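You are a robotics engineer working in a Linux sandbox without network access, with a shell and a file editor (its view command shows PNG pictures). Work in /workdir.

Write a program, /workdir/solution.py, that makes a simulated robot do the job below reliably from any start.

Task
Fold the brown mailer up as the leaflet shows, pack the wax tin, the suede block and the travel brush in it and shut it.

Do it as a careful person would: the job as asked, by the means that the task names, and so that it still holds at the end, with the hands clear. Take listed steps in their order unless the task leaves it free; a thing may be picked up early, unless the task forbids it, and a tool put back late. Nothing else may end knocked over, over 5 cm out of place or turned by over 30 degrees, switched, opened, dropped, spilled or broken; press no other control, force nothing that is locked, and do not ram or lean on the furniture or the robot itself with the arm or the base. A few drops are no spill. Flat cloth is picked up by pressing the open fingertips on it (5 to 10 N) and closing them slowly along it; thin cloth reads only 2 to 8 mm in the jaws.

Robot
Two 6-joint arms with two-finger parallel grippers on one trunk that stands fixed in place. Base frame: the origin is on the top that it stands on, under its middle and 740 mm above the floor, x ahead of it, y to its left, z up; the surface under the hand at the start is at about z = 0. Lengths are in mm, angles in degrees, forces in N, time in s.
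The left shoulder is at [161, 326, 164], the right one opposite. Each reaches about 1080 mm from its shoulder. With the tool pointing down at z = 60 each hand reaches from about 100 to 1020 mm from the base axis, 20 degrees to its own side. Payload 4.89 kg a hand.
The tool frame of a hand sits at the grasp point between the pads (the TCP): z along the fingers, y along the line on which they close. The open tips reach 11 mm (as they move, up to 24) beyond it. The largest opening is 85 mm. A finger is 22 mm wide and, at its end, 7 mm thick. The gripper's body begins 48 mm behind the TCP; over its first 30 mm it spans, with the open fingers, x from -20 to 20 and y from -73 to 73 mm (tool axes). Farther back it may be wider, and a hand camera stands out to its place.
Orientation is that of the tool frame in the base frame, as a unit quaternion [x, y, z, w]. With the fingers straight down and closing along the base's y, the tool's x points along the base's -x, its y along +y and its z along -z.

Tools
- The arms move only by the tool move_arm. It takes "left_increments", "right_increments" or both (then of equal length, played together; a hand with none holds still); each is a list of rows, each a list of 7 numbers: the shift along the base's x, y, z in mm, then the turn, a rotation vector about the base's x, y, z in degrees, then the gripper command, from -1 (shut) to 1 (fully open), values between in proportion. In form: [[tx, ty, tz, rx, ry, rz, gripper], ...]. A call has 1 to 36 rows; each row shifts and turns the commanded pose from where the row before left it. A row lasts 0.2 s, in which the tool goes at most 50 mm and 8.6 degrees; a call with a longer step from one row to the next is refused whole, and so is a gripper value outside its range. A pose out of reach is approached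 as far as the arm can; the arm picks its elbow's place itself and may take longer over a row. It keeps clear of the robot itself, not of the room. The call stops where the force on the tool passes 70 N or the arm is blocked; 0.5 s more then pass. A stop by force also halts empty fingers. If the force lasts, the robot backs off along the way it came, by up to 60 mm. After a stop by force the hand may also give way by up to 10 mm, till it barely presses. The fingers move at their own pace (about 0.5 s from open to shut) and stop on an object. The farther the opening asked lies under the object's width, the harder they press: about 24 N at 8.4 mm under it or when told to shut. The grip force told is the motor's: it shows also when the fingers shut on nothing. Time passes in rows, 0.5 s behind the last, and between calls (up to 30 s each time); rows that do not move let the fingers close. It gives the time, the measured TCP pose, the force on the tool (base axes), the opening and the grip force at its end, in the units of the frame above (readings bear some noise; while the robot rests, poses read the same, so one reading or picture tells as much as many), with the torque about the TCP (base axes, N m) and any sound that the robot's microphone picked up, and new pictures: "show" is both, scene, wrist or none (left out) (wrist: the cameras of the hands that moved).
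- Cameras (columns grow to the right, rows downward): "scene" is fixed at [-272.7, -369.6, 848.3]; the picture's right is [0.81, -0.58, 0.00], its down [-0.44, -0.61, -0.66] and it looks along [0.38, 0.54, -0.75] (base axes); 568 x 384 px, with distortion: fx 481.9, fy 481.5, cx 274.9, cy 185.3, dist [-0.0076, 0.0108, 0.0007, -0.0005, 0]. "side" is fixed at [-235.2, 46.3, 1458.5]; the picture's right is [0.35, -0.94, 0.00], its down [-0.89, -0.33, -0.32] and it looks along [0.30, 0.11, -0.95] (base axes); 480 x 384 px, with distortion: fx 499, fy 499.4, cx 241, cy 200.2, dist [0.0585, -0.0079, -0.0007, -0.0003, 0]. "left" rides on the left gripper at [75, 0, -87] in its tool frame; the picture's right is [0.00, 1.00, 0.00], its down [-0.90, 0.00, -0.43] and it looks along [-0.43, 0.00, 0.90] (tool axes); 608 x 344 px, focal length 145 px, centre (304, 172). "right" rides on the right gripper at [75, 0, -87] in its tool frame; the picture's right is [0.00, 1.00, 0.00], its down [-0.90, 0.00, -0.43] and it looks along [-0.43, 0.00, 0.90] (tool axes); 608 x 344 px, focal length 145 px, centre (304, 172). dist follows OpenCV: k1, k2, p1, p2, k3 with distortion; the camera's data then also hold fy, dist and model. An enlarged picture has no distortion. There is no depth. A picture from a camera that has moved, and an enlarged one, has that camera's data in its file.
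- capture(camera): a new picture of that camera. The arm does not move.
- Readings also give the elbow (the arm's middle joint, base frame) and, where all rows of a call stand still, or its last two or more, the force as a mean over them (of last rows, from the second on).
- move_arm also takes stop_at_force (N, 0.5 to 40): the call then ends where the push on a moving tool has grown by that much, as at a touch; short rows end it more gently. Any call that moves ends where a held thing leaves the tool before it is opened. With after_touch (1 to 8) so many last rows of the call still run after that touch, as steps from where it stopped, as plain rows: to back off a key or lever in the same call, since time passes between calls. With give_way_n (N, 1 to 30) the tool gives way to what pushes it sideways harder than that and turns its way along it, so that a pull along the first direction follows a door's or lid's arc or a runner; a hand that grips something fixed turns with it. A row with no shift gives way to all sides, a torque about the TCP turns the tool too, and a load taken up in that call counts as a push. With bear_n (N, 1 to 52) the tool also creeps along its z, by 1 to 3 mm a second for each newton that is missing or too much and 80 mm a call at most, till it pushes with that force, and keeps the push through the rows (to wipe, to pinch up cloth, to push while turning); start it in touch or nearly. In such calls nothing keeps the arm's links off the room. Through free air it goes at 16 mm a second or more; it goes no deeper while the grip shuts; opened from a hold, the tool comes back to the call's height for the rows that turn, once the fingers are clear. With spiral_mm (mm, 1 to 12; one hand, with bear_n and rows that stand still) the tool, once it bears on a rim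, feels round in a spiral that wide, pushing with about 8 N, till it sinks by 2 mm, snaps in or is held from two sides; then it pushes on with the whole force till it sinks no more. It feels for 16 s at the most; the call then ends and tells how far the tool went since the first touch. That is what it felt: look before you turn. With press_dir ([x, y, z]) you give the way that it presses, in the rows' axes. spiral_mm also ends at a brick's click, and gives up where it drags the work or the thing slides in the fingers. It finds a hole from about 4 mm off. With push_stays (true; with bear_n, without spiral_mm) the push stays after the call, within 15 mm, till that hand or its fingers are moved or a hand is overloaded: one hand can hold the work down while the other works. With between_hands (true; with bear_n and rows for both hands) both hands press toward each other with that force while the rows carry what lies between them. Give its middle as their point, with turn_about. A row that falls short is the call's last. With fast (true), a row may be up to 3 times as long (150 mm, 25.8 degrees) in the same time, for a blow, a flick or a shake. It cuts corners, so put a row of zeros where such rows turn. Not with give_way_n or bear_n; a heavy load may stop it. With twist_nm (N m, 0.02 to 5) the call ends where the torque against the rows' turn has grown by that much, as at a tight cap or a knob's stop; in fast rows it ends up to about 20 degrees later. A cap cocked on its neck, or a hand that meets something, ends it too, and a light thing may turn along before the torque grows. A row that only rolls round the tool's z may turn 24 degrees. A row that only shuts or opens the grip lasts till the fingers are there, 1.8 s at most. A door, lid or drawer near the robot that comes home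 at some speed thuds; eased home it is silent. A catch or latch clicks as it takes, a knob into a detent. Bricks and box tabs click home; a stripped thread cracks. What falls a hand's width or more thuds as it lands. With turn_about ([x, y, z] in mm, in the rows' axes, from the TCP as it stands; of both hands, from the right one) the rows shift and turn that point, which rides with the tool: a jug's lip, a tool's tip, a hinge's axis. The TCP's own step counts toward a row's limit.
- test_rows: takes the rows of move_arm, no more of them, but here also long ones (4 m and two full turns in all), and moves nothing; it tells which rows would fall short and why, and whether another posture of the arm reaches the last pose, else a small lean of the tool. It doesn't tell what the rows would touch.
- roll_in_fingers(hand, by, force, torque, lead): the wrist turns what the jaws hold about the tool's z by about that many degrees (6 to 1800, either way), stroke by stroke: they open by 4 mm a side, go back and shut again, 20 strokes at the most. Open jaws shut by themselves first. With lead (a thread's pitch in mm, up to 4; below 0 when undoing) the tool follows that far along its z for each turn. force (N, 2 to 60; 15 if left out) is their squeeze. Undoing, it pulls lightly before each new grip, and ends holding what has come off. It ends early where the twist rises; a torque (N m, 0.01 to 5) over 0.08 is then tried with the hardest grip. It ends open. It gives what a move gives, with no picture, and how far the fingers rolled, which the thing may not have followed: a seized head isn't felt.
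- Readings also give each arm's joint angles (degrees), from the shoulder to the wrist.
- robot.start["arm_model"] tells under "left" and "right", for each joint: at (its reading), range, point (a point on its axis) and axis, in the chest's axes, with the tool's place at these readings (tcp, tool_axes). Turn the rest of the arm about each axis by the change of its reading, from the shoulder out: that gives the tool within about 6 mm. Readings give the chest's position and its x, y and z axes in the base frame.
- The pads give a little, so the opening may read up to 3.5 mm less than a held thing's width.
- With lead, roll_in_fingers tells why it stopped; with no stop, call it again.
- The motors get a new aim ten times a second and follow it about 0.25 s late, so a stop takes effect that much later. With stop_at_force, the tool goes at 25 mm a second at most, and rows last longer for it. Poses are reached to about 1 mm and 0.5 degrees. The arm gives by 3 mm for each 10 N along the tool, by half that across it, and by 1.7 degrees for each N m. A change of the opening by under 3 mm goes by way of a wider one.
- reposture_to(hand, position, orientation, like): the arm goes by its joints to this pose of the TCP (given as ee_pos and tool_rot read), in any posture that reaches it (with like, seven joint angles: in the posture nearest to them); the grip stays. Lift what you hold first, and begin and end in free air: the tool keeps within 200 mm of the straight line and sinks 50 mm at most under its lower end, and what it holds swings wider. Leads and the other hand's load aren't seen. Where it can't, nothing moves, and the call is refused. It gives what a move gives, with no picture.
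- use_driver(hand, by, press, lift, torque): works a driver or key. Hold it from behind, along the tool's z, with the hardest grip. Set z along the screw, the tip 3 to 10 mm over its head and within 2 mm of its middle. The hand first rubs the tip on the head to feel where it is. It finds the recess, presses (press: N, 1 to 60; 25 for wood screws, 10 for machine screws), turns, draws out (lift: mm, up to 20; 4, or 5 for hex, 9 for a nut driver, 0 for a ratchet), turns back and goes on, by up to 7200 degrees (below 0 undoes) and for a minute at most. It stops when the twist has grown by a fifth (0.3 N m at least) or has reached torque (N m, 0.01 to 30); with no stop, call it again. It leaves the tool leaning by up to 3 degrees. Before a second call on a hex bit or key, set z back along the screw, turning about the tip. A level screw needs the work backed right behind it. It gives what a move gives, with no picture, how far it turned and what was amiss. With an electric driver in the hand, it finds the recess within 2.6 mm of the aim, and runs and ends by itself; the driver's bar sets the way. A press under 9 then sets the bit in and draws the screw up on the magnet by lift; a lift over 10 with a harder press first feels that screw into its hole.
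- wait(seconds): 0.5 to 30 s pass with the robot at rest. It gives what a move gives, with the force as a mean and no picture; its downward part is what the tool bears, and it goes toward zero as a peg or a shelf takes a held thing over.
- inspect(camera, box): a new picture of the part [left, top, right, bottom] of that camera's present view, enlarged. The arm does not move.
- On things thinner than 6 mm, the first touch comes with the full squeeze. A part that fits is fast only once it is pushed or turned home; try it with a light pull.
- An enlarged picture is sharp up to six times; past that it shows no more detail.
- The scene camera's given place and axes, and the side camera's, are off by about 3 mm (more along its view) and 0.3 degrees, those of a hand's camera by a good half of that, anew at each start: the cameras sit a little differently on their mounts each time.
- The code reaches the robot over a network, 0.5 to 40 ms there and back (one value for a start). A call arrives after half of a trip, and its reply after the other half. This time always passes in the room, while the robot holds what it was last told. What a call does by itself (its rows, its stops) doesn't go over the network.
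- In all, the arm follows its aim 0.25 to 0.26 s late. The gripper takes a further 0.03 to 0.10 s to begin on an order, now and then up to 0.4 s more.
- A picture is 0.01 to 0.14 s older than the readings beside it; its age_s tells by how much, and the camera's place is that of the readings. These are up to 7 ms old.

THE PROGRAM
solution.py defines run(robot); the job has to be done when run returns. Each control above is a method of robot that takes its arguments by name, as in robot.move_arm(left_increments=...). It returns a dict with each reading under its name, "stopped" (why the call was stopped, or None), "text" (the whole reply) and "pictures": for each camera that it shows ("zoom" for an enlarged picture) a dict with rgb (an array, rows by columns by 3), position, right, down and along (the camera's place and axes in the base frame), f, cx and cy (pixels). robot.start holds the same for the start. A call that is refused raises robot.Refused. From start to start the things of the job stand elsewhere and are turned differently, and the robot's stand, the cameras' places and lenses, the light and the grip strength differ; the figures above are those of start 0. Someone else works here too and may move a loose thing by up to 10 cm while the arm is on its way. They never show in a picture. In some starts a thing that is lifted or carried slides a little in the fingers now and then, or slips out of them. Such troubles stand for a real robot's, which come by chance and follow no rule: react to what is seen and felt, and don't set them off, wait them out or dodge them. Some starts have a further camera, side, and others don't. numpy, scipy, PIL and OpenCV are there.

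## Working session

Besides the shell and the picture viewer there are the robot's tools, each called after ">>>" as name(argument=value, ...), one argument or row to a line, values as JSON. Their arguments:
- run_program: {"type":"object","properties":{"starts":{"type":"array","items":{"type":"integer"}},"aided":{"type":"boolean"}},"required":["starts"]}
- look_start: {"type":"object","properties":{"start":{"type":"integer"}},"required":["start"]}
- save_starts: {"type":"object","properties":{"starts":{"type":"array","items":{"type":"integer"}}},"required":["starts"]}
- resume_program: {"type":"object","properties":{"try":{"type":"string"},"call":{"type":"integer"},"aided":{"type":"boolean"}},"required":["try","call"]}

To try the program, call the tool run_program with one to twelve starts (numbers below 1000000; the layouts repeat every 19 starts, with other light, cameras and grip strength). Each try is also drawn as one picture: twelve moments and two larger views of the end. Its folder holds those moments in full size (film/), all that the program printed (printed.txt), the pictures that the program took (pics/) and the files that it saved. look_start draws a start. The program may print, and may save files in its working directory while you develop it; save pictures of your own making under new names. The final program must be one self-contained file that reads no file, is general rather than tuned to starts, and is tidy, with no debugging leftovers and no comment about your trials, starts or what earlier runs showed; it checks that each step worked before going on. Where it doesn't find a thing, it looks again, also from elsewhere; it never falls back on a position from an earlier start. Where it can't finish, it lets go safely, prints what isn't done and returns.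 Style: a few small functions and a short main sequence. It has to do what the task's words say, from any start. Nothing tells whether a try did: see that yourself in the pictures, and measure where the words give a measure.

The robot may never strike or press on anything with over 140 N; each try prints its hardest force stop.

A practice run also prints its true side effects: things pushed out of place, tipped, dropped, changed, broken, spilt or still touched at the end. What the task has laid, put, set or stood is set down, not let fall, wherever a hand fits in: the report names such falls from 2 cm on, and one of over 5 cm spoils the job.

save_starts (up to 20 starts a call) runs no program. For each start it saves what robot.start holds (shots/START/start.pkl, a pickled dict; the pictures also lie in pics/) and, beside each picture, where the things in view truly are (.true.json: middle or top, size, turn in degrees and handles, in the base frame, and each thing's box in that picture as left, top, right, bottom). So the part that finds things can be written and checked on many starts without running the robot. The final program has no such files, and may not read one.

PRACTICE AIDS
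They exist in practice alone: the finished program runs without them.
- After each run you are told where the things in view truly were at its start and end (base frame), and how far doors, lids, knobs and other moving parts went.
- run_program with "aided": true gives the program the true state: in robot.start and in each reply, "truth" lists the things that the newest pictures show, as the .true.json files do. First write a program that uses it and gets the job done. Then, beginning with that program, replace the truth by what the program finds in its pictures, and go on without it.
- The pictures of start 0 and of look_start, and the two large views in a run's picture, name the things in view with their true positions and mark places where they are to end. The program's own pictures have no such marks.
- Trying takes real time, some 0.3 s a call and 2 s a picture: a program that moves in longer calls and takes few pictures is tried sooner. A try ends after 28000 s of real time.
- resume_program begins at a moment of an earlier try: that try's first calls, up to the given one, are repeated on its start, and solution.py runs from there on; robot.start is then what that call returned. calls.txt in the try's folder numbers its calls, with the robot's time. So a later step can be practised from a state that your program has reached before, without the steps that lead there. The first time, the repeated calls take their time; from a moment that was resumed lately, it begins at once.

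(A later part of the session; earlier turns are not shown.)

>>> run_program(
  starts=[0,8,11,14,15,16],
  aided=true,
)

```text
start 0: the program ran to its end; ended at 4 s after 8 calls; force stops 0; side effects: none; picture: runs/009_start0/film.png
truly, at the start (base frame, mm): brown mailer middle [52.0, 166.0, 1.0], turned -126.0 degrees; wax tin middle [133.0, -148.0, 9.0], turned -144.0 degrees; brown mailer inside top [55.0, 164.0, 2.0], turned -126.0 degrees; suede block middle [291.0, 280.0, 8.0], turned -93.0 degrees; travel brush middle [379.0, -31.0, 11.0], turned 124.0 degrees; mailer leaflet middle [517.0, 552.0, 133.0], turned -87.0 degrees; brown mailer tuck flap middle [240.0, 29.0, 1.0], turned to -0.0 degrees (shut 90.0, open 0.0); brown mailer left lid wing middle [239.0, 154.0, 1.0], turned to 0.0 degrees (shut 90.0, open 0.0); brown mailer lid middle [179.0, 73.0, 1.0], turned to -0.0 degrees (shut 90.0, open 0.0); brown mailer left back ear middle [176.0, 205.0, 1.0], turned to 0.0 degrees (shut 90.0, open 0.0); brown mailer right lid wing middle [120.0, -8.0, 1.0], turned to 0.0 degrees (shut 90.0, open 0.0); brown mailer back wall middle [116.0, 119.0, 1.0], turned to -0.0 degrees (shut 90.0, open 0.0)
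truly, at the end (base frame, mm): brown mailer middle [52.0, 166.0, 1.0], turned -126.0 degrees; wax tin middle [133.0, -148.0, 9.0], turned -144.0 degrees; brown mailer inside top [55.0, 164.0, 2.0], turned -126.0 degrees; suede block middle [291.0, 280.0, 8.0], turned -93.0 degrees; travel brush middle [379.0, -31.0, 11.0], turned 124.0 degrees; brown mailer left lid wing middle [239.0, 154.0, 1.0], turned to 0.0 degrees (shut 90.0, open 0.0); brown mailer left back ear middle [176.0, 205.0, 1.0], turned to 0.0 degrees (shut 90.0, open 0.0); brown mailer tuck flap middle [240.0, 29.0, 1.0], turned to -0.0 degrees (shut 90.0, open 0.0); brown mailer lid middle [179.0, 73.0, 1.0], turned to -0.0 degrees (shut 90.0, open 0.0); brown mailer left inner wall middle [160.0, 314.0, 1.0], turned to -0.0 degrees (shut 90.0, open 0.0); brown mailer left wall top middle [141.0, 288.0, 1.0], turned to -0.0 degrees (shut 90.0, open 0.0)
truly, parts that move: brown mailer tuck flap turns from 90 (shut) to 0 (open) degrees: -0 at the start, -0 to -0 on the way, -0 at the end; brown mailer left lid wing turns from 90 (shut) to 0 (open) degrees: 0 at the start, 0 to 0 on the way, 0 at the end; brown mailer lid turns from 90 (shut) to 0 (open) degrees: -0 at the start, -0 to -0 on the way, -0 at the end; brown mailer left back ear turns from 90 (shut) to 0 (open) degrees: 0 at the start, 0 to 0 on the way, 0 at the end; brown mailer right lid wing turns from 90 (shut) to 0 (open) degrees: 0 at the start, 0 to 0 on the way, 0 at the end; brown mailer back wall turns from 90 (shut) to 0 (open) degrees: -0 at the start, -0 to -0 on the way, -0 at the end; brown mailer left inner wall turns from 90 (shut) to 0 (open) degrees: -0 at the start, -0 to -0 on the way, -0 at the end; brown mailer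 left wall top turns from 90 (shut) to 0 (open) degrees: -0 at the start, -0 to -0 on the way, -0 at the end
ame': 'brown mailer left wall top', 'centre': [141.0, 288.0, 1.0], 'moves': 'turns', 'axis': [0.81, -0.59, 0.0], 'pivot': [139.0, 286.0, 1.0], 'now': -0.0, 'shut_open': [90.0, 0.0]}], 'pictures': {}}
left [-300.    0.   20.] {'stopped': None, 'text': "left hand would fall short: row 1, 2 (row 1: the arm would meet the robot's body; short by 255.0 mm and 35.0 degrees; another posture of the arm reaches the last pose)", 'left hand would fall short': "row 1, 2 (row 1: the arm would meet the robot's body; short by 255.0 mm and 35.0 degrees; another posture of the arm reaches the last pose)", 'truth': [{'name': 'brown mailer', 'centre': [52.0, 166.0, 1.0], 'size': [171.0, 97.0, 2.0], 'yaw': -126.0, 'tilt': 0, 'foot_top_z': [0.0, 2.0]}, {'name': 'wax tin', 'centre': [133.0, -148.0, 9.0], 'size': [52.0, 52.0, 17.0], 'yaw': -144.0, 'tilt': 0, 'foot_top_z': [0.0, 17.0]}, {'name': 'brown mailer inside', 'top': [55.0, 164.0, 2.0], 'size': [132.0, 71.0], 'yaw': -126.0}, {'name': 'suede block', 'centre': [291.0, 280.0, 8.0], 'size': [58.0, 27.0, 16.0], 'yaw': -93.0, 'tilt': 0, 'foot_top_z': [0.0, 16.0]}, {'name': 'travel brush', 'centre': [379.0, -31.0, 11.0], 'size': [80.0, 28.0, 22.0], 'yaw': 124.0, 'tilt': 0, 'foot_top_z': [0.0, 22.0]}, {'name': 'brown mailer left lid wing', 'centre': [239.0, 154.0, 1.0], 'handles': [[260.0, 167.0, 1.0]], 'moves': 'turns', 'axis': [0.81, -0.59, 0.0], 'pivot': [224.0, 136.0, 1.0], 'now': 0.0, 'shut_open': [90.0, 0.0]}, {'name': 'brown mailer left back ear', 'centre': [176.0, 205.0, 1.0], 'handles': [[182.0, 219.0, 1.0]], 'moves': 'turns', 'axis': [0.81, -0.59, 0.0], 'pivot': [166.0, 186.0, 1.0], 'now': 0.0, 'shut_open': [90.0, 0.0]}, {'name':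 'brown mailer tuck flap', 'centre': [240.0, 29.0, 1.0], 'handles': [[256.0, 17.0, 1.0]], 'moves': 'turns', 'axis': [-0.59, -0.81, 0.0], 'pivot': [217.0, 45.0, 1.0], 'now': -0.0, 'shut_open': [90.0, 0.0]}, {'name': 'brown mailer lid', 'centre': [179.0, 73.0, 1.0], 'moves': 'turns', 'axis': [-0.59, -0.81, 0.0], 'pivot': [141.0, 101.0, 1.0], 'now': -0.0, 'shut_open': [90.0, 0.0]}, {'name': 'brown mailer left inner wall', 'centre': [160.0, 314.0, 1.0], 'handles': [[174.0, 332.0, 1.0]], 'moves': 'turns', 'axis': [0.81, -0.59, 0.0], 'pivot': [142.0, 289.0, 1.0], 'now': -0.0, 'shut_open': [90.0, 0.0]}, {'name': 'brown mailer left wall top', 'centre': [141.0, 288.0, 1.0], 'moves': 'turns', 'axis': [0.81, -0.59, 0.0], 'pivot': [139.0, 286.0, 1.0], 'now': -0.0, 'shut_open': [90.0, 0.0]}], 'pictures': {}}

start 8: the program ran to its end; ended at 4 s after 8 calls; force stops 0; side effects: none; picture: runs/009_start8/film.png
truly, at the start (base frame, mm): brown mailer middle [98.0, -184.0, 1.0], turned -65.0 degrees; wax tin middle [194.0, -340.0, 11.0], turned -7.0 degrees; brown mailer inside top [101.0, -182.0, 2.0], turned -65.0 degrees; suede block middle [241.0, 96.0, 8.0], turned 160.0 degrees; travel brush middle [357.0, -335.0, 11.0], turned 175.0 degrees; mailer leaflet middle [521.0, 217.0, 133.0], turned -77.0 degrees; brown mailer tuck flap middle [310.0, -87.0, 1.0], turned to -0.0 degrees (shut 90.0, open 0.0); brown mailer lid middle [241.0, -118.0, 1.0], turned to -0.0 degrees (shut 90.0, open 0.0); brown mailer right lid wing middle [284.0, -209.0, 1.0], turned to 0.0 degrees (shut 90.0, open 0.0); brown mailer left lid wing middle [200.0, -26.0, 1.0], turned to 0.0 degrees (shut 90.0, open 0.0); brown mailer back wall middle [170.0, -151.0, 1.0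], turned to 0.0 degrees (shut 90.0, open 0.0); brown mailer right back ear middle [212.0, -246.0, 1.0], turned to 0.0 degrees (shut 90.0, open 0.0); brown mailer left back ear middle [125.0, -56.0, 1.0], turned to 0.0 degrees (shut 90.0, open 0.0); brown mailer right inner wall middle [174.0, -350.0, 1.0], turned to 0.0 degrees (shut 90.0, open 0.0)
truly, at the end (base frame, mm): brown mailer middle [98.0, -184.0, 1.0], turned -65.0 degrees; wax tin middle [194.0, -340.0, 11.0], turned -7.0 degrees; brown mailer inside top [101.0, -182.0, 2.0], turned -65.0 degrees; suede block middle [241.0, 96.0, 8.0], turned 160.0 degrees; travel brush middle [357.0, -335.0, 11.0], turned 175.0 degrees; mailer leaflet middle [521.0, 217.0, 133.0], turned -77.0 degrees; brown mailer right lid wing middle [284.0, -209.0, 1.0], turned to 0.0 degrees (shut 90.0, open 0.0); brown mailer tuck flap middle [310.0, -87.0, 1.0], turned to -0.0 degrees (shut 90.0, open 0.0); brown mailer lid middle [241.0, -118.0, 1.0], turned to -0.0 degrees (shut 90.0, open 0.0); brown mailer right back ear middle [212.0, -246.0, 1.0], turned to 0.0 degrees (shut 90.0, open 0.0); brown mailer back wall middle [170.0, -151.0, 1.0], turned to 0.0 degrees (shut 90.0, open 0.0); brown mailer right outer wall middle [147.0, -290.0, 1.0], turned to -0.0 degrees (shut 90.0, open 0.0); brown mailer right wall top middle [160.0, -320.0, 1.0], turned to -0.0 degrees (shut 90.0, open 0.0)
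truly, parts that move: brown mailer tuck flap turns from 90 (shut) to 0 (open) degrees: -0 at the start, -0 to -0 on the way, -0 at the end; brown mailer lid turns from 90 (shut) to 0 (open) degrees: -0 at the start, -0 to -0 on the way, -0 at the end; brown mailer right lid wing turns from 90 (shut) to 0 (open) degrees: 0 at the start, 0 to 0 on the way, 0 at the end; brown mailer left lid wing turns from 90 (shut) to 0 (open) degrees: 0 at the start, 0 to 0 on the way, 0 at the end; brown mailer back wall turns from 90 (shut) to 0 (open) degrees: 0 at the start, 0 to 0 on the way, 0 at the end; brown mailer right back ear turns from 90 (shut) to 0 (open) degrees: 0 at the start, 0 to 0 on the way, 0 at the end; brown mailer left back ear turns from 90 (shut) to 0 (open) degrees: 0 at the start, 0 to 0 on the way, 0 at the end; brown mailer right inner wall turns from 90 (shut) to 0 (open) degrees: 0 at the start, 0 to 0 on the way, 0 at the end
the robot's body; short by 255.0 mm and 35.0 degrees; another posture of the arm reaches the last pose)", 'left hand would fall short': "row 1, 2 (row 1: the arm would meet the robot's body; short by 255.0 mm and 35.0 degrees; another posture of the arm reaches the last pose)", 'truth': [{'name': 'brown mailer', 'centre': [98.0, -184.0, 1.0], 'size': [171.0, 97.0, 2.0], 'yaw': -65.0, 'tilt': 0, 'foot_top_z': [0.0, 2.0]}, {'name': 'wax tin', 'centre': [194.0, -340.0, 11.0], 'size': [52.0, 52.0, 17.0], 'yaw': -7.0, 'tilt': 0, 'foot_top_z': [2.0, 19.0]}, {'name': 'brown mailer inside', 'top': [101.0, -182.0, 2.0], 'size': [132.0, 71.0], 'yaw': -65.0}, {'name': 'suede block', 'centre': [241.0, 96.0, 8.0], 'size': [58.0, 27.0, 16.0], 'yaw': 160.0, 'tilt': 0, 'foot_top_z': [0.0, 16.0]}, {'name': 'travel brush', 'centre': [357.0, -335.0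, 11.0], 'size': [80.0, 28.0, 22.0], 'yaw': 175.0, 'tilt': 0, 'foot_top_z': [0.0, 22.0]}, {'name': 'mailer leaflet', 'centre': [521.0, 217.0, 133.0], 'size': [420.0, 193.0, 265.0], 'yaw': -77.0, 'tilt': 0, 'foot_top_z': [0.0, 265.0]}, {'name': 'brown mailer right lid wing', 'centre': [284.0, -209.0, 1.0], 'handles': [[301.0, -226.0, 1.0]], 'moves': 'turns', 'axis': [-0.91, -0.42, 0.0], 'pivot': [273.0, -189.0, 1.0], 'now': 0.0, 'shut_open': [90.0, 0.0]}, {'name': 'brown mailer tuck flap', 'centre': [310.0, -87.0, 1.0], 'handles': [[328.0, -78.0, 1.0]], 'moves': 'turns', 'axis': [0.42, -0.91, 0.0], 'pivot': [284.0, -98.0, 1.0], 'now': -0.0, 'shut_open': [90.0, 0.0]}, {'name': 'brown mailer lid', 'centre': [241.0, -118.0, 1.0], 'moves': 'turns', 'axis': [0.42, -0.91, 0.0], 'pivot': [198.0, -138.0, 1.0], 'now': -0.0, 'shut_open': [90.0, 0.0]}, {'name': 'brown mailer right back ear', 'centre': [212.0, -246.0, 1.0], 'handles': [[215.0, -262.0, 1.0]], 'moves': 'turns', 'axis': [-0.91, -0.42, 0.0], 'pivot': [205.0, -226.0, 1.0], 'now': 0.0, 'shut_open': [90.0, 0.0]}, {'name': 'brown mailer back wall', 'centre': [170.0, -151.0, 1.0], 'moves': 'turns', 'axis': [0.42, -0.91, 0.0], 'pivot': [142.0, -164.0, 1.0], 'now': 0.0, 'shut_open': [90.0, 0.0]}, {'name': 'brown mailer right outer wall', 'centre': [147.0, -290.0, 1.0], 'moves': 'turns', 'axis': [-0.91, -0.42, 0.0], 'pivot': [134.0, -262.0, 1.0], 'now': -0.0, 'shut_open': [90.0, 0.0]}, {'name': 'brown mailer right wall top', 'centre': [160.0, -320.0, 1.0], 'moves': 'turns', 'axis': [-0.91, -0.42, 0.0], 'pivot': [159.0, -318.0, 1.0], 'now': -0.0, 'shut_open': [90.0, 0.0]}], 'pictures': {}}

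start 11: the program ran to its end; ended at 4 s after 8 calls; force stops 0; side effects: none; picture: runs/009_start11/film.png
truly, at the start (base frame, mm): brown mailer middle [222.0, -91.0, 1.0], turned 87.0 degrees; wax tin middle [122.0, 287.0, 9.0], turned 106.0 degrees; brown mailer inside top [218.0, -90.0, 2.0], turned 87.0 degrees; suede block middle [248.0, -439.0, 8.0], turned 70.0 degrees; travel brush middle [22.0, 124.0, 11.0], turned 173.0 degrees; brown mailer right front ear middle [305.0, 10.0, 1.0], turned to -0.0 degrees (shut 90.0, open 0.0); brown mailer front wall middle [301.0, -94.0, 1.0], turned to -0.0 degrees (shut 90.0, open 0.0); brown mailer right wall top middle [230.0, 60.0, 1.0], turned to -0.0 degrees (shut 90.0, open 0.0); brown mailer right outer wall middle [228.0, 26.0, 1.0], turned to -0.0 degrees (shut 90.0, open 0.0); brown mailer right inner wall middle [231.0, 92.0, 1.0], turned to -0.0 degrees (shut 90.0, open 0.0); brown mailer left front ear middle [295.0, -199.0, 1.0], turned to -0.0 degrees (shut 90.0, open 0.0)
truly, at the end (base frame, mm): brown mailer middle [222.0, -91.0, 1.0], turned 87.0 degrees; wax tin middle [122.0, 287.0, 9.0], turned 106.0 degrees; brown mailer inside top [218.0, -90.0, 2.0], turned 87.0 degrees; suede block middle [248.0, -439.0, 8.0], turned 70.0 degrees; travel brush middle [22.0, 124.0, 11.0], turned 173.0 degrees; brown mailer left front ear middle [295.0, -199.0, 1.0], turned to -0.0 degrees (shut 90.0, open 0.0); brown mailer front wall middle [301.0, -94.0, 1.0], turned to -0.0 degrees (shut 90.0, open 0.0); brown mailer left outer wall middle [216.0, -207.0, 1.0], turned to -0.0 degrees (shut 90.0, open 0.0); brown mailer left wall top middle [215.0, -241.0, 1.0],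 turned to -0.0 degrees (shut 90.0, open 0.0); brown mailer left inner wall middle [213.0, -273.0, 1.0], turned to -0.0 degrees (shut 90.0, open 0.0); brown mailer right inner wall middle [231.0, 92.0, 1.0], turned to -0.0 degrees (shut 90.0, open 0.0); brown mailer right wall top middle [230.0, 60.0, 1.0], turned to -0.0 degrees (shut 90.0, open 0.0); brown mailer left back ear middle [139.0, -191.0, 1.0], turned to 0.0 degrees (shut 90.0, open 0.0); brown mailer right front ear middle [305.0, 10.0, 1.0], turned to -0.0 degrees (shut 90.0, open 0.0); brown mailer right outer wall middle [228.0, 26.0, 1.0], turned to -0.0 degrees (shut 90.0, open 0.0)
truly, parts that move: brown mailer right front ear turns from 90 (shut) to 0 (open) degrees: -0 at the start, -0 to -0 on the way, -0 at the end; brown mailer front wall turns from 90 (shut) to 0 (open) degrees: -0 at the start, -0 to -0 on the way, -0 at the end; brown mailer right wall top turns from 90 (shut) to 0 (open) degrees: -0 at the start, -0 to -0 on the way, -0 at the end; brown mailer right outer wall turns from 90 (shut) to 0 (open) degrees: -0 at the start, -0 to -0 on the way, -0 at the end; brown mailer right inner wall turns from 90 (shut) to 0 (open) degrees: -0 at the start, -0 to -0 on the way, -0 at the end; brown mailer left front ear turns from 90 (shut) to 0 (open) degrees: -0 at the start, -0 to -0 on the way, -0 at the end; brown mailer left outer wall turns from 90 (shut) to 0 (open) degrees: -0 at the start, -0 to -0 on the way, -0 at the end; brown mailer left wall top turns from 90 (shut) to 0 (open) degrees: -0 at the start, -0 to -0 on the way, -0 at the end
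e': [52.0, 52.0, 17.0], 'yaw': 106.0, 'tilt': 0, 'foot_top_z': [0.0, 17.0]}, {'name': 'brown mailer inside', 'top': [218.0, -90.0, 2.0], 'size': [132.0, 71.0], 'yaw': 87.0}, {'name': 'suede block', 'centre': [248.0, -439.0, 8.0], 'size': [58.0, 27.0, 16.0], 'yaw': 70.0, 'tilt': 0, 'foot_top_z': [0.0, 16.0]}, {'name': 'travel brush', 'centre': [22.0, 124.0, 11.0], 'size': [80.0, 28.0, 22.0], 'yaw': 173.0, 'tilt': 0, 'foot_top_z': [0.0, 22.0]}, {'name': 'brown mailer left front ear', 'centre': [295.0, -199.0, 1.0], 'handles': [[290.0, -214.0, 1.0]], 'moves': 'turns', 'axis': [-1.0, 0.05, 0.0], 'pivot': [298.0, -178.0, 1.0], 'now': -0.0, 'shut_open': [90.0, 0.0]}, {'name': 'brown mailer front wall', 'centre': [301.0, -94.0, 1.0], 'moves': 'turns', 'axis': [-0.05, -1.0, 0.0], 'pivot': [271.0, -93.0, 1.0], 'now': -0.0, 'shut_open': [90.0, 0.0]}, {'name': 'brown mailer left outer wall', 'centre': [216.0, -207.0, 1.0], 'moves': 'turns', 'axis': [-1.0, 0.05, 0.0], 'pivot': [218.0, -176.0, 1.0], 'now': -0.0, 'shut_open': [90.0, 0.0]}, {'name': 'brown mailer left wall top', 'centre': [215.0, -241.0, 1.0], 'moves': 'turns', 'axis': [-1.0, 0.05, 0.0], 'pivot': [215.0, -238.0, 1.0], 'now': -0.0, 'shut_open': [90.0, 0.0]}, {'name': 'brown mailer left inner wall', 'centre': [213.0, -273.0, 1.0], 'handles': [[212.0, -296.0, 1.0]], 'moves': 'turns', 'axis': [-1.0, 0.05, 0.0], 'pivot': [215.0, -243.0, 1.0], 'now': -0.0, 'shut_open': [90.0, 0.0]}, {'name': 'brown mailer right inner wall', 'centre': [231.0, 92.0, 1.0], 'handles': [[232.0, 115.0, 1.0]], 'moves': 'turns', 'axis': [1.0, -0.05, 0.0], 'pivot': [230.0, 62.0, 1.0], 'now': -0.0, 'shut_open': [90.0, 0.0]}, {'name': 'brown mailer right wall top', 'centre': [230.0, 60.0, 1.0], 'moves': 'turns', 'axis': [1.0, -0.05, 0.0], 'pivot': [229.0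, 57.0, 1.0], 'now': -0.0, 'shut_open': [90.0, 0.0]}, {'name': 'brown mailer left back ear', 'centre': [139.0, -191.0, 1.0], 'handles': [[142.0, -207.0, 1.0]], 'moves': 'turns', 'axis': [-1.0, 0.05, 0.0], 'pivot': [138.0, -170.0, 1.0], 'now': 0.0, 'shut_open': [90.0, 0.0]}, {'name': 'brown mailer right front ear', 'centre': [305.0, 10.0, 1.0], 'handles': [[302.0, 26.0, 1.0]], 'moves': 'turns', 'axis': [1.0, -0.05, 0.0], 'pivot': [306.0, -11.0, 1.0], 'now': -0.0, 'shut_open': [90.0, 0.0]}, {'name': 'brown mailer right outer wall', 'centre': [228.0, 26.0, 1.0], 'moves': 'turns', 'axis': [1.0, -0.05, 0.0], 'pivot': [226.0, -5.0, 1.0], 'now': -0.0, 'shut_open': [90.0, 0.0]}], 'pictures': {}}

start 14: the program ran to its end; ended at 4 s after 8 calls; force stops 0; side effects: none; picture: runs/009_start14/film.png
truly, at the start (base frame, mm): brown mailer middle [154.0, -6.0, 1.0], turned 109.0 degrees; wax tin middle [117.0, 281.0, 9.0], turned -142.0 degrees; brown mailer inside top [150.0, -7.0, 2.0], turned 109.0 degrees; suede block middle [189.0, -296.0, 8.0], turned 42.0 degrees; travel brush middle [212.0, 389.0, 11.0], turned 12.0 degrees; brown mailer left front ear middle [261.0, -80.0, 1.0], turned to -0.0 degrees (shut 90.0, open 0.0); brown mailer front wall middle [229.0, 19.0, 1.0], turned to 0.0 degrees (shut 90.0, open 0.0); brown mailer left outer wall middle [191.0, -117.0, 1.0], turned to -0.0 degrees (shut 90.0, open 0.0); brown mailer right front ear middle [195.0, 118.0, 1.0], turned to -0.0 degrees (shut 90.0, open 0.0); brown mailer left wall top middle [202.0, -148.0, 1.0], turned to -0.0 degrees (shut 90.0, open 0.0); brown mailer left inner wall middle [212.0, -179.0, 1.0], turned to -0.0 degrees (shut 90.0, open 0.0)
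truly, at the end (base frame, mm): brown mailer middle [154.0, -6.0, 1.0], turned 109.0 degrees; wax tin middle [117.0, 281.0, 9.0], turned -142.0 degrees; brown mailer inside top [150.0, -7.0, 2.0], turned 109.0 degrees; suede block middle [189.0, -296.0, 8.0], turned 42.0 degrees; travel brush middle [212.0, 389.0, 11.0], turned 12.0 degrees; brown mailer left inner wall middle [212.0, -179.0, 1.0], turned to -0.0 degrees (shut 90.0, open 0.0); brown mailer left wall top middle [202.0, -148.0, 1.0], turned to -0.0 degrees (shut 90.0, open 0.0); brown mailer left front ear middle [261.0, -80.0, 1.0], turned to -0.0 degrees (shut 90.0, open 0.0); brown mailer right front ear middle [195.0, 118.0, 1.0], turned to -0.0 degrees (shut 90.0, open 0.0); brown mailer left outer wall middle [191.0, -117.0, 1.0], turned to -0.0 degrees (shut 90.0, open 0.0)
truly, parts that move: brown mailer left front ear turns from 90 (shut) to 0 (open) degrees: -0 at the start, -0 to -0 on the way, -0 at the end; brown mailer front wall turns from 90 (shut) to 0 (open) degrees: 0 at the start, 0 to 0 on the way, 0 at the end; brown mailer left outer wall turns from 90 (shut) to 0 (open) degrees: -0 at the start, -0 to -0 on the way, -0 at the end; brown mailer right front ear turns from 90 (shut) to 0 (open) degrees: -0 at the start, -0 to -0 on the way, -0 at the end; brown mailer left wall top turns from 90 (shut) to 0 (open) degrees: -0 at the start, -0 to -0 on the way, -0 at the end; brown mailer left inner wall turns from 90 (shut) to 0 (open) degrees: -0 at the start, -0 to -0 on the way, -0 at the end
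 ear', 'centre': [195.0, 118.0, 1.0], 'handles': [[186.0, 131.0, 1.0]], 'moves': 'turns', 'axis': [0.95, 0.32, 0.0], 'pivot': [203.0, 99.0, 1.0], 'now': -0.0, 'shut_open': [90.0, 0.0]}, {'name': 'brown mailer left outer wall', 'centre': [191.0, -117.0, 1.0], 'moves': 'turns', 'axis': [-0.95, -0.32, 0.0], 'pivot': [182.0, -87.0, 1.0], 'now': -0.0, 'shut_open': [90.0, 0.0]}], 'pictures': {}}
left [-300.    0.   20.] {'stopped': None, 'text': "left hand would fall short: row 1, 2 (row 1: the arm would meet the robot's body; short by 254.0 mm and 34.0 degrees; another posture of the arm reaches the last pose)", 'left hand would fall short': "row 1, 2 (row 1: the arm would meet the robot's body; short by 254.0 mm and 34.0 degrees; another posture of the arm reaches the last pose)", 'truth': [{'name': 'brown mailer', 'centre': [154.0, -6.0, 1.0], 'size': [171.0, 97.0, 2.0], 'yaw': 109.0, 'tilt': 0, 'foot_top_z': [0.0, 2.0]}, {'name': 'wax tin', 'centre': [117.0, 281.0, 9.0], 'size': [52.0, 52.0, 17.0], 'yaw': -142.0, 'tilt': 0, 'foot_top_z': [0.0, 17.0]}, {'name': 'brown mailer inside', 'top': [150.0, -7.0, 2.0], 'size': [132.0, 71.0], 'yaw': 109.0}, {'name': 'suede block', 'centre': [189.0, -296.0, 8.0], 'size': [58.0, 27.0, 16.0], 'yaw': 42.0, 'tilt': 0, 'foot_top_z': [0.0, 16.0]}, {'name': 'travel brush', 'centre': [212.0, 389.0, 11.0], 'size': [80.0, 28.0, 22.0], 'yaw': 12.0, 'tilt': 0, 'foot_top_z': [0.0, 22.0]}, {'name': 'brown mailer left inner wall', 'centre': [212.0, -179.0, 1.0], 'handles': [[220.0, -201.0, 1.0]], 'moves': 'turns', 'axis': [-0.95, -0.32, 0.0], 'pivot': [203.0, -150.0, 1.0], 'now': -0.0, 'shut_open': [90.0, 0.0]}, {'name': 'brown mailer left wall top', 'centre': [202.0, -148.0, 1.0], 'moves': 'turns', 'axis': [-0.95, -0.32, 0.0], 'pivot': [201.0, -146.0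, 1.0], 'now': -0.0, 'shut_open': [90.0, 0.0]}, {'name': 'brown mailer left front ear', 'centre': [261.0, -80.0, 1.0], 'handles': [[263.0, -96.0, 1.0]], 'moves': 'turns', 'axis': [-0.95, -0.32, 0.0], 'pivot': [257.0, -59.0, 1.0], 'now': -0.0, 'shut_open': [90.0, 0.0]}, {'name': 'brown mailer right front ear', 'centre': [195.0, 118.0, 1.0], 'handles': [[186.0, 131.0, 1.0]], 'moves': 'turns', 'axis': [0.95, 0.32, 0.0], 'pivot': [203.0, 99.0, 1.0], 'now': -0.0, 'shut_open': [90.0, 0.0]}, {'name': 'brown mailer left outer wall', 'centre': [191.0, -117.0, 1.0], 'moves': 'turns', 'axis': [-0.95, -0.32, 0.0], 'pivot': [182.0, -87.0, 1.0], 'now': -0.0, 'shut_open': [90.0, 0.0]}], 'pictures': {}}

start 15: the program ran to its end; ended at 4 s after 8 calls; force stops 0; side effects: none; picture: runs/009_start15/film.png
truly, at the start (base frame, mm): brown mailer middle [102.0, -136.0, 1.0], turned 89.0 degrees; wax tin middle [225.0, 109.0, 9.0], turned -31.0 degrees; brown mailer inside top [98.0, -136.0, 2.0], turned 89.0 degrees; suede block middle [264.0, -401.0, 8.0], turned -141.0 degrees; travel brush middle [34.0, 151.0, 11.0], turned -175.0 degrees; brown mailer right front ear middle [181.0, -32.0, 1.0], turned to -0.0 degrees (shut 90.0, open 0.0); brown mailer front wall middle [181.0, -137.0, 1.0], turned to 0.0 degrees (shut 90.0, open 0.0); brown mailer left front ear middle [179.0, -241.0, 1.0], turned to -0.0 degrees (shut 90.0, open 0.0)
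truly, at the end (base frame, mm): brown mailer middle [102.0, -136.0, 1.0], turned 89.0 degrees; wax tin middle [225.0, 109.0, 9.0], turned -31.0 degrees; brown mailer inside top [98.0, -136.0, 2.0], turned 89.0 degrees; suede block middle [264.0, -401.0, 8.0], turned -141.0 degrees; travel brush middle [34.0, 151.0, 11.0], turned -175.0 degrees; brown mailer left front ear middle [179.0, -241.0, 1.0], turned to -0.0 degrees (shut 90.0, open 0.0); brown mailer front wall middle [181.0, -137.0, 1.0], turned to 0.0 degrees (shut 90.0, open 0.0)
truly, parts that move: brown mailer right front ear turns from 90 (shut) to 0 (open) degrees: -0 at the start, -0 to -0 on the way, -0 at the end; brown mailer front wall turns from 90 (shut) to 0 (open) degrees: 0 at the start, 0 to 0 on the way, 0 at the end; brown mailer left front ear turns from 90 (shut) to 0 (open) degrees: -0 at the start, -0 to -0 on the way, -0 at the end
[102.0, -136.0, 1.0], 'size': [171.0, 97.0, 2.0], 'yaw': 89.0, 'tilt': 0, 'foot_top_z': [0.0, 2.0]}, {'name': 'wax tin', 'centre': [225.0, 109.0, 9.0], 'size': [52.0, 52.0, 17.0], 'yaw': -31.0, 'tilt': 0, 'foot_top_z': [0.0, 17.0]}, {'name': 'brown mailer inside', 'top': [98.0, -136.0, 2.0], 'size': [132.0, 71.0], 'yaw': 89.0}, {'name': 'suede block', 'centre': [264.0, -401.0, 8.0], 'size': [58.0, 27.0, 16.0], 'yaw': -141.0, 'tilt': 0, 'foot_top_z': [0.0, 16.0]}, {'name': 'travel brush', 'centre': [34.0, 151.0, 11.0], 'size': [80.0, 28.0, 22.0], 'yaw': -175.0, 'tilt': 0, 'foot_top_z': [0.0, 22.0]}, {'name': 'brown mailer left front ear', 'centre': [179.0, -241.0, 1.0], 'handles': [[175.0, -257.0, 1.0]], 'moves': 'turns', 'axis': [-1.0, 0.01, 0.0], 'pivot': [181.0, -220.0, 1.0], 'now': -0.0, 'shut_open': [90.0, 0.0]}, {'name': 'brown mailer front wall',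 'centre': [181.0, -137.0, 1.0], 'moves': 'turns', 'axis': [-0.01, -1.0, 0.0], 'pivot': [151.0, -137.0, 1.0], 'now': 0.0, 'shut_open': [90.0, 0.0]}], 'pictures': {}}
left [-300.    0.   20.] {'stopped': None, 'text': "left hand would fall short: row 1, 2 (row 1: the arm would meet the robot's body; short by 251.0 mm and 34.0 degrees; another posture of the arm reaches the last pose)", 'left hand would fall short': "row 1, 2 (row 1: the arm would meet the robot's body; short by 251.0 mm and 34.0 degrees; another posture of the arm reaches the last pose)", 'truth': [{'name': 'brown mailer', 'centre': [102.0, -136.0, 1.0], 'size': [171.0, 97.0, 2.0], 'yaw': 89.0, 'tilt': 0, 'foot_top_z': [0.0, 2.0]}, {'name': 'wax tin', 'centre': [225.0, 109.0, 9.0], 'size': [52.0, 52.0, 17.0], 'yaw': -31.0, 'tilt': 0, 'foot_top_z': [0.0, 17.0]}, {'name': 'brown mailer inside', 'top': [98.0, -136.0, 2.0], 'size': [132.0, 71.0], 'yaw': 89.0}, {'name': 'suede block', 'centre': [264.0, -401.0, 8.0], 'size': [58.0, 27.0, 16.0], 'yaw': -141.0, 'tilt': 0, 'foot_top_z': [0.0, 16.0]}, {'name': 'travel brush', 'centre': [34.0, 151.0, 11.0], 'size': [80.0, 28.0, 22.0], 'yaw': -175.0, 'tilt': 0, 'foot_top_z': [0.0, 22.0]}, {'name': 'brown mailer left front ear', 'centre': [179.0, -241.0, 1.0], 'handles': [[175.0, -257.0, 1.0]], 'moves': 'turns', 'axis': [-1.0, 0.01, 0.0], 'pivot': [181.0, -220.0, 1.0], 'now': -0.0, 'shut_open': [90.0, 0.0]}, {'name': 'brown mailer front wall', 'centre': [181.0, -137.0, 1.0], 'moves': 'turns', 'axis': [-0.01, -1.0, 0.0], 'pivot': [151.0, -137.0, 1.0], 'now': 0.0, 'shut_open': [90.0, 0.0]}], 'pictures': {}}

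start 16: the program ran to its end; ended at 4 s after 8 calls; force stops 0; side effects: none; picture: runs/009_start16/film.png
truly, at the start (base frame, mm): brown mailer middle [39.0, -176.0, 1.0], turned 107.0 degrees; wax tin middle [5.0, 141.0, 9.0], turned 75.0 degrees; brown mailer inside top [35.0, -177.0, 2.0], turned 107.0 degrees; suede block middle [179.0, -364.0, 8.0], turned -18.0 degrees; travel brush middle [118.0, 247.0, 11.0], turned -10.0 degrees
truly, at the end (base frame, mm): brown mailer middle [39.0, -176.0, 1.0], turned 107.0 degrees; wax tin middle [5.0, 141.0, 9.0], turned 75.0 degrees; brown mailer inside top [35.0, -177.0, 2.0], turned 107.0 degrees; suede block middle [179.0, -364.0, 8.0], turned -18.0 degrees; travel brush middle [118.0, 247.0, 11.0], turned -10.0 degrees; brown mailer left front ear middle [143.0, -254.0, 1.0], turned to -0.0 degrees (shut 90.0, open 0.0)
truly, parts that move: brown mailer left front ear turns from 90 (shut) to 0 (open) degrees: -0 at the start, -0 to -0 on the way, -0 at the end
es with the tool turned by [-30.0, 0.0, 0.0] degrees about the base axes)", 'right hand would fall short': "row 2 (row 2: the arm would meet the robot's body; short by 249.0 mm and 0.0 degrees; no clear posture reaches the last pose from here; it does with the tool turned by [-30.0, 0.0, 0.0] degrees about the base axes)", 'truth': [{'name': 'brown mailer', 'centre': [39.0, -176.0, 1.0], 'size': [171.0, 97.0, 2.0], 'yaw': 107.0, 'tilt': 0, 'foot_top_z': [0.0, 2.0]}, {'name': 'wax tin', 'centre': [5.0, 141.0, 9.0], 'size': [52.0, 52.0, 17.0], 'yaw': 75.0, 'tilt': 0, 'foot_top_z': [0.0, 17.0]}, {'name': 'brown mailer inside', 'top': [35.0, -177.0, 2.0], 'size': [132.0, 71.0], 'yaw': 107.0}, {'name': 'suede block',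 'centre': [179.0, -364.0, 8.0], 'size': [58.0, 27.0, 16.0], 'yaw': -18.0, 'tilt': 0, 'foot_top_z': [0.0, 16.0]}, {'name': 'travel brush', 'centre': [118.0, 247.0, 11.0], 'size': [80.0, 28.0, 22.0], 'yaw': -10.0, 'tilt': 0, 'foot_top_z': [0.0, 22.0]}, {'name': 'brown mailer left front ear', 'centre': [143.0, -254.0, 1.0], 'handles': [[144.0, -270.0, 1.0]], 'moves': 'turns', 'axis': [-0.96, -0.29, 0.0], 'pivot': [140.0, -233.0, 1.0], 'now': -0.0, 'shut_open': [90.0, 0.0]}], 'pictures': {}}
left [-300.    0.   20.] {'stopped': None, 'text': "left hand would fall short: row 1, 2 (row 1: the arm would meet the robot's body; short by 252.0 mm and 34.0 degrees; another posture of the arm reaches the last pose)", 'left hand would fall short': "row 1, 2 (row 1: the arm would meet the robot's body; short by 252.0 mm and 34.0 degrees; another posture of the arm reaches the last pose)", 'truth': [{'name': 'brown mailer', 'centre': [39.0, -176.0, 1.0], 'size': [171.0, 97.0, 2.0], 'yaw': 107.0, 'tilt': 0, 'foot_top_z': [0.0, 2.0]}, {'name': 'wax tin', 'centre': [5.0, 141.0, 9.0], 'size': [52.0, 52.0, 17.0], 'yaw': 75.0, 'tilt': 0, 'foot_top_z': [0.0, 17.0]}, {'name': 'brown mailer inside', 'top': [35.0, -177.0, 2.0], 'size': [132.0, 71.0], 'yaw': 107.0}, {'name': 'suede block', 'centre': [179.0, -364.0, 8.0], 'size': [58.0, 27.0, 16.0], 'yaw': -18.0, 'tilt': 0, 'foot_top_z': [0.0, 16.0]}, {'name': 'travel brush', 'centre': [118.0, 247.0, 11.0], 'size': [80.0, 28.0, 22.0], 'yaw': -10.0, 'tilt': 0, 'foot_top_z': [0.0, 22.0]}, {'name': 'brown mailer left front ear', 'centre': [143.0, -254.0, 1.0], 'handles': [[144.0, -270.0, 1.0]], 'moves': 'turns', 'axis': [-0.96, -0.29, 0.0], 'pivot': [140.0, -233.0, 1.0], 'now': -0.0, 'shut_open': [90.0, 0.0]}], 'pictures': {}}
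```

```bash
cd /workdir; ls -ld --time-style=full-iso runs/*; cat runs/*start16/printed.txt; MUJOCO_GL=egl python3 -c "
import mujoco
m=mujoco.MjModel.from_xml_string('<mujoco><worldbody><geom size=\".1\"/></worldbody></mujoco>');r=mujoco.Renderer(m);print('egl ok')" 2>&1 | tail -1;MUJOCO_GL=osmesa python3 -c "
import mujoco
m=mujoco.MjModel.from_xml_string('<mujoco><worldbody><geom size=\".1\"/></worldbody></mujoco>');r=mujoco.Renderer(m);print('osmesa ok')" 2>&1 | tail -1; which gcc g++ cc
```

```text
drwxr-xr-x 4 agent agent 4096 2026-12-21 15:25:30.366068267 +0000 runs/002_start11
drwxr-xr-x 4 agent agent 4096 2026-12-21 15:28:59.942075489 +0000 runs/003_start10
drwxr-xr-x 4 agent agent 4096 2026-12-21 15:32:26.646082613 +0000 runs/004_start10
drwxr-xr-x 4 agent agent 4096 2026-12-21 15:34:49.090087523 +0000 runs/005_start10
drwxr-xr-x 4 agent agent 4096 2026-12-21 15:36:48.246091629 +0000 runs/006_start10
drwxr-xr-x 4 agent agent 4096 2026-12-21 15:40:49.962099960 +0000 runs/007_start10
drwxr-xr-x 4 agent agent 4096 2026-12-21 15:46:55.006112541 +0000 runs/008_start10
drwxr-xr-x 4 agent agent 4096 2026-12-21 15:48:54.482116659 +0000 runs/009_start0
drwxr-xr-x 4 agent agent 4096 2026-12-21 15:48:54.170116648 +0000 runs/009_start11
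drwxr-xr-x 4 agent agent 4096 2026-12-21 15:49:20.342117550 +0000 runs/009_start14
drwxr-xr-x 4 agent agent 4096 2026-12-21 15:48:54.598116663 +0000 runs/009_start15
drwxr-xr-x 4 agent agent 4096 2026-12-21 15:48:54.898116673 +0000 runs/009_start16
drwxr-xr-x 4 agent agent 4096 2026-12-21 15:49:19.750117529 +0000 runs/009_start8
survey t=3.8 | l [328.8 200.  399.6] e[-1.2  0.  -0.4] er[-0.2  0.2 -0.2] F[0.  0.7 0.1] o0.0 | r [ 329.9 -200.5  399.2] e[-0.1 -0.5 -0.8] er[-0.2  0.1  0.2] F[ 0.3  0.  -0.3] o0.0
time: 3.8
left_ee_pos: [328.8, 200.0, 399.6]
left_tool_rot: [0.708, 0.706, -0.002, 0.0]
left_ft_force: [0.0, 0.7, 0.1]
left_wrist_torque: [-0.02, -0.03, 0.0]
left_opening: 0.0
left_finger_force: 25.3
left_joint angles: [16.4, -22.5, 0.0, 99.9, 77.4, 89.7, -73.7]
left_elbow: [-95.4, 461.8, 557.9]
right_ee_pos: [329.9, -200.5, 399.2]
right_tool_rot: [0.708, -0.706, 0.001, 0.002]
right_ft_force: [0.3, 0.0, -0.3]
right_wrist_torque: [0.02, 0.02, 0.0]
right_opening: 0.0
right_finger_force: 27.2
right_joint angles: [16.6, -22.2, 0.0, 99.8, 77.4, 90.2, -73.6]
right_elbow: [-93.4, -457.3, 555.1]
left joints allow a turn about the tool's z of: [100.0, -240.0]
right joints allow a turn about the tool's z of: [240.0, -100.0]
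chest position: [-0.0, 0.1, 164.0]
chest axes: [[1.0, 0.0, 0.0], [0.0, 1.0, 0.0], [0.0, 0.0, 1.0]]
head pan, tilt: [-8.5, 71.6]
left [60.  0. 30.] {'stopped': None, 'text': "left hand would fall short: row 2 (row 2: the arm would meet the robot's body; short by 200.0 mm and 0.0 degrees; no clear posture reaches the last pose from here)", 'left hand would fall short': "row 2 (row 2: the arm would meet the robot's body; short by 200.0 mm and 0.0 degrees; no clear posture reaches the last pose from here)", 'truth': [{'name': 'brown mailer', 'centre': [39.0, -176.0, 1.0], 'size': [171.0, 97.0, 2.0], 'yaw': 107.0, 'tilt': 0, 'foot_top_z': [0.0, 2.0]}, {'name': 'wax tin', 'centre': [5.0, 141.0, 9.0], 'size': [52.0, 52.0, 17.0], 'yaw': 75.0, 'tilt': 0, 'foot_top_z': [0.0, 17.0]}, {'name': 'brown mailer inside', 'top': [35.0, -177.0, 2.0], 'size': [132.0, 71.0], 'yaw': 107.0}, {'name': 'suede block', 'centre': [179.0, -364.0, 8.0], 'size': [58.0, 27.0, 16.0], 'yaw': -18.0, 'tilt': 0, 'foot_top_z': [0.0, 16.0]}, {'name': 'travel brush', 'centre': [118.0, 247.0, 11.0], 'size': [80.0, 28.0, 22.0], 'yaw': -10.0, 'tilt': 0, 'foot_top_z': [0.0, 22.0]}, {'name': 'brown mailer left front ear', 'centre': [143.0, -254.0, 1.0], 'handles': [[144.0, -270.0, 1.0]], 'moves': 'turns', 'axis': [-0.96, -0.29, 0.0], 'pivot': [140.0, -233.0, 1.0], 'now': -0.0, 'shut_open': [90.0, 0.0]}], 'pictures': {}}
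left [ 0.  0. 30.] {'stopped': None, 'text': "left hand would fall short: row 1, 2 (row 1: the arm would meet the robot's body; short by 24.0 mm and 5.0 degrees; no clear posture reaches the last pose from here)", 'left hand would fall short': "row 1, 2 (row 1: the arm would meet the robot's body; short by 24.0 mm and 5.0 degrees; no clear posture reaches the last pose from here)", 'truth': [{'name': 'brown mailer', 'centre': [39.0, -176.0, 1.0], 'size': [171.0, 97.0, 2.0], 'yaw': 107.0, 'tilt': 0, 'foot_top_z': [0.0, 2.0]}, {'name': 'wax tin', 'centre': [5.0, 141.0, 9.0], 'size': [52.0, 52.0, 17.0], 'yaw': 75.0, 'tilt': 0, 'foot_top_z': [0.0, 17.0]}, {'name': 'brown mailer inside', 'top': [35.0, -177.0, 2.0], 'size': [132.0, 71.0], 'yaw': 107.0}, {'name': 'suede block', 'centre': [179.0, -364.0, 8.0], 'size': [58.0, 27.0, 16.0], 'yaw': -18.0, 'tilt': 0, 'foot_top_z': [0.0, 16.0]}, {'name': 'travel brush', 'centre': [118.0, 247.0, 11.0], 'size': [80.0, 28.0, 22.0], 'yaw': -10.0, 'tilt': 0, 'foot_top_z': [0.0, 22.0]}, {'name': 'brown mailer left front ear', 'centre': [143.0, -254.0, 1.0], 'handles': [[144.0, -270.0, 1.0]], 'moves': 'turns', 'axis': [-0.96, -0.29, 0.0], 'pivot': [140.0, -233.0, 1.0], 'now': -0.0, 'shut_open': [90.0, 0.0]}], 'pictures': {}}
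left [ 330. -200.  400.] {'stopped': None, 'text': 'left hand would fall short: row 1, 2 (row 1: the arm would meet the other arm; short by 79.0 mm and 17.0 degrees; no clear posture reaches the last pose from here; it does with the tool turned by [-30.0, 0.0, 0.0] degrees about the base axes)', 'left hand would fall short': 'row 1, 2 (row 1: the arm would meet the other arm; short by 79.0 mm and 17.0 degrees; no clear posture reaches the last pose from here; it does with the tool turned by [-30.0, 0.0, 0.0] degrees about the base axes)', 'truth': [{'name': 'brown mailer', 'centre': [39.0, -176.0, 1.0], 'size': [171.0, 97.0, 2.0], 'yaw': 107.0, 'tilt': 0, 'foot_top_z': [0.0, 2.0]}, {'name': 'wax tin', 'centre': [5.0, 141.0, 9.0], 'size': [52.0, 52.0, 17.0], 'yaw': 75.0, 'tilt': 0, 'foot_top_z': [0.0, 17.0]}, {'name': 'brown mailer inside', 'top': [35.0, -177.0, 2.0], 'size': [132.0, 71.0], 'yaw': 107.0}, {'name': 'suede block', 'centre': [179.0, -364.0, 8.0], 'size': [58.0, 27.0, 16.0], 'yaw': -18.0, 'tilt': 0, 'foot_top_z': [0.0, 16.0]}, {'name': 'travel brush', 'centre': [118.0, 247.0, 11.0], 'size': [80.0, 28.0, 22.0], 'yaw': -10.0, 'tilt': 0, 'foot_top_z': [0.0, 22.0]}, {'name': 'brown mailer left front ear', 'centre': [143.0, -254.0, 1.0], 'handles': [[144.0, -270.0, 1.0]], 'moves': 'turns', 'axis': [-0.96, -0.29, 0.0], 'pivot': [140.0, -233.0, 1.0], 'now': -0.0, 'shut_open': [90.0, 0.0]}], 'pictures': {}}
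left [  81. -286.   20.] {'stopped': None, 'text': 'left hand would fall short: row 1, 2 (row 1: the arm would meet the other arm; short by 38.0 mm and 6.0 degrees; no clear posture reaches the last pose from here)', 'left hand would fall short': 'row 1, 2 (row 1: the arm would meet the other arm; short by 38.0 mm and 6.0 degrees; no clear posture reaches the last pose from here)', 'truth': [{'name': 'brown mailer', 'centre': [39.0, -176.0, 1.0], 'size': [171.0, 97.0, 2.0], 'yaw': 107.0, 'tilt': 0, 'foot_top_z': [0.0, 2.0]}, {'name': 'wax tin', 'centre': [5.0, 141.0, 9.0], 'size': [52.0, 52.0, 17.0], 'yaw': 75.0, 'tilt': 0, 'foot_top_z': [0.0, 17.0]}, {'name': 'brown mailer inside', 'top': [35.0, -177.0, 2.0], 'size': [132.0, 71.0], 'yaw': 107.0}, {'name': 'suede block', 'centre': [179.0, -364.0, 8.0], 'size': [58.0, 27.0, 16.0], 'yaw': -18.0, 'tilt': 0, 'foot_top_z': [0.0, 16.0]}, {'name': 'travel brush', 'centre': [118.0, 247.0, 11.0], 'size': [80.0, 28.0, 22.0], 'yaw': -10.0, 'tilt': 0, 'foot_top_z': [0.0, 22.0]}, {'name': 'brown mailer left front ear', 'centre': [143.0, -254.0, 1.0], 'handles': [[144.0, -270.0, 1.0]], 'moves': 'turns', 'axis': [-0.96, -0.29, 0.0], 'pivot': [140.0, -233.0, 1.0], 'now': -0.0, 'shut_open': [90.0, 0.0]}], 'pictures': {}}
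right [  81. -286.   20.] {'stopped': None, 'text': "right hand would fall short: row 2 (row 2: the arm would meet the robot's body; short by 249.0 mm and 0.0 degrees; no clear posture reaches the last pose from here; it does with the tool turned by [-30.0, 0.0, 0.0] degrees about the base axes)", 'right hand would fall short': "row 2 (row 2: the arm would meet the robot's body; short by 249.0 mm and 0.0 degrees; no clear posture reaches the last pose from here; it does with the tool turned by [-30.0, 0.0, 0.0] degrees about the base axes)", 'truth': [{'name': 'brown mailer', 'centre': [39.0, -176.0, 1.0], 'size': [171.0, 97.0, 2.0], 'yaw': 107.0, 'tilt': 0, 'foot_top_z': [0.0, 2.0]}, {'name': 'wax tin', 'centre': [5.0, 141.0, 9.0], 'size': [52.0, 52.0, 17.0], 'yaw': 75.0, 'tilt': 0, 'foot_top_z': [0.0, 17.0]}, {'name': 'brown mailer inside', 'top': [35.0, -177.0, 2.0], 'size': [132.0, 71.0], 'yaw': 107.0}, {'name': 'suede block', 'centre': [179.0, -364.0, 8.0], 'size': [58.0, 27.0, 16.0], 'yaw': -18.0, 'tilt': 0, 'foot_top_z': [0.0, 16.0]}, {'name': 'travel brush', 'centre': [118.0, 247.0, 11.0], 'size': [80.0, 28.0, 22.0], 'yaw': -10.0, 'tilt': 0, 'foot_top_z': [0.0, 22.0]}, {'name': 'brown mailer left front ear', 'centre': [143.0, -254.0, 1.0], 'handles': [[144.0, -270.0, 1.0]], 'moves': 'turns', 'axis': [-0.96, -0.29, 0.0], 'pivot': [140.0, -233.0, 1.0], 'now': -0.0, 'shut_open': [90.0, 0.0]}], 'pictures': {}}
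left [-300.    0.   20.] {'stopped': None, 'text': "left hand would fall short: row 1, 2 (row 1: the arm would meet the robot's body; short by 252.0 mm and 34.0 degrees; another posture of the arm reaches the last pose)", 'left hand would fall short': "row 1, 2 (row 1: the arm would meet the robot's body; short by 252.0 mm and 34.0 degrees; another posture of the arm reaches the last pose)", 'truth': [{'name': 'brown mailer', 'centre': [39.0, -176.0, 1.0], 'size': [171.0, 97.0, 2.0], 'yaw': 107.0, 'tilt': 0, 'foot_top_z': [0.0, 2.0]}, {'name': 'wax tin', 'centre': [5.0, 141.0, 9.0], 'size': [52.0, 52.0, 17.0], 'yaw': 75.0, 'tilt': 0, 'foot_top_z': [0.0, 17.0]}, {'name': 'brown mailer inside', 'top': [35.0, -177.0, 2.0], 'size': [132.0, 71.0], 'yaw': 107.0}, {'name': 'suede block', 'centre': [179.0, -364.0, 8.0], 'size': [58.0, 27.0, 16.0], 'yaw': -18.0, 'tilt': 0, 'foot_top_z': [0.0, 16.0]}, {'name': 'travel brush', 'centre': [118.0, 247.0, 11.0], 'size': [80.0, 28.0, 22.0], 'yaw': -10.0, 'tilt': 0, 'foot_top_z': [0.0, 22.0]}, {'name': 'brown mailer left front ear', 'centre': [143.0, -254.0, 1.0], 'handles': [[144.0, -270.0, 1.0]], 'moves': 'turns', 'axis': [-0.96, -0.29, 0.0], 'pivot': [140.0, -233.0, 1.0], 'now': -0.0, 'shut_open': [90.0, 0.0]}], 'pictures': {}}
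AttributeError: 'NoneType' object has no attribute 'eglQueryString'
AttributeError: 'NoneType' object has no attribute 'glGetError'which: no gcc in (/usr/local/sbin:/usr/local/bin:/usr/sbin:/usr/bin:/sbin:/bin)
which: no g++ in (/usr/local/sbin:/usr/local/bin:/usr/sbin:/usr/bin:/sbin:/bin)
which: no cc in (/usr/local/sbin:/usr/local/bin:/usr/sbin:/usr/bin:/sbin:/bin)
```

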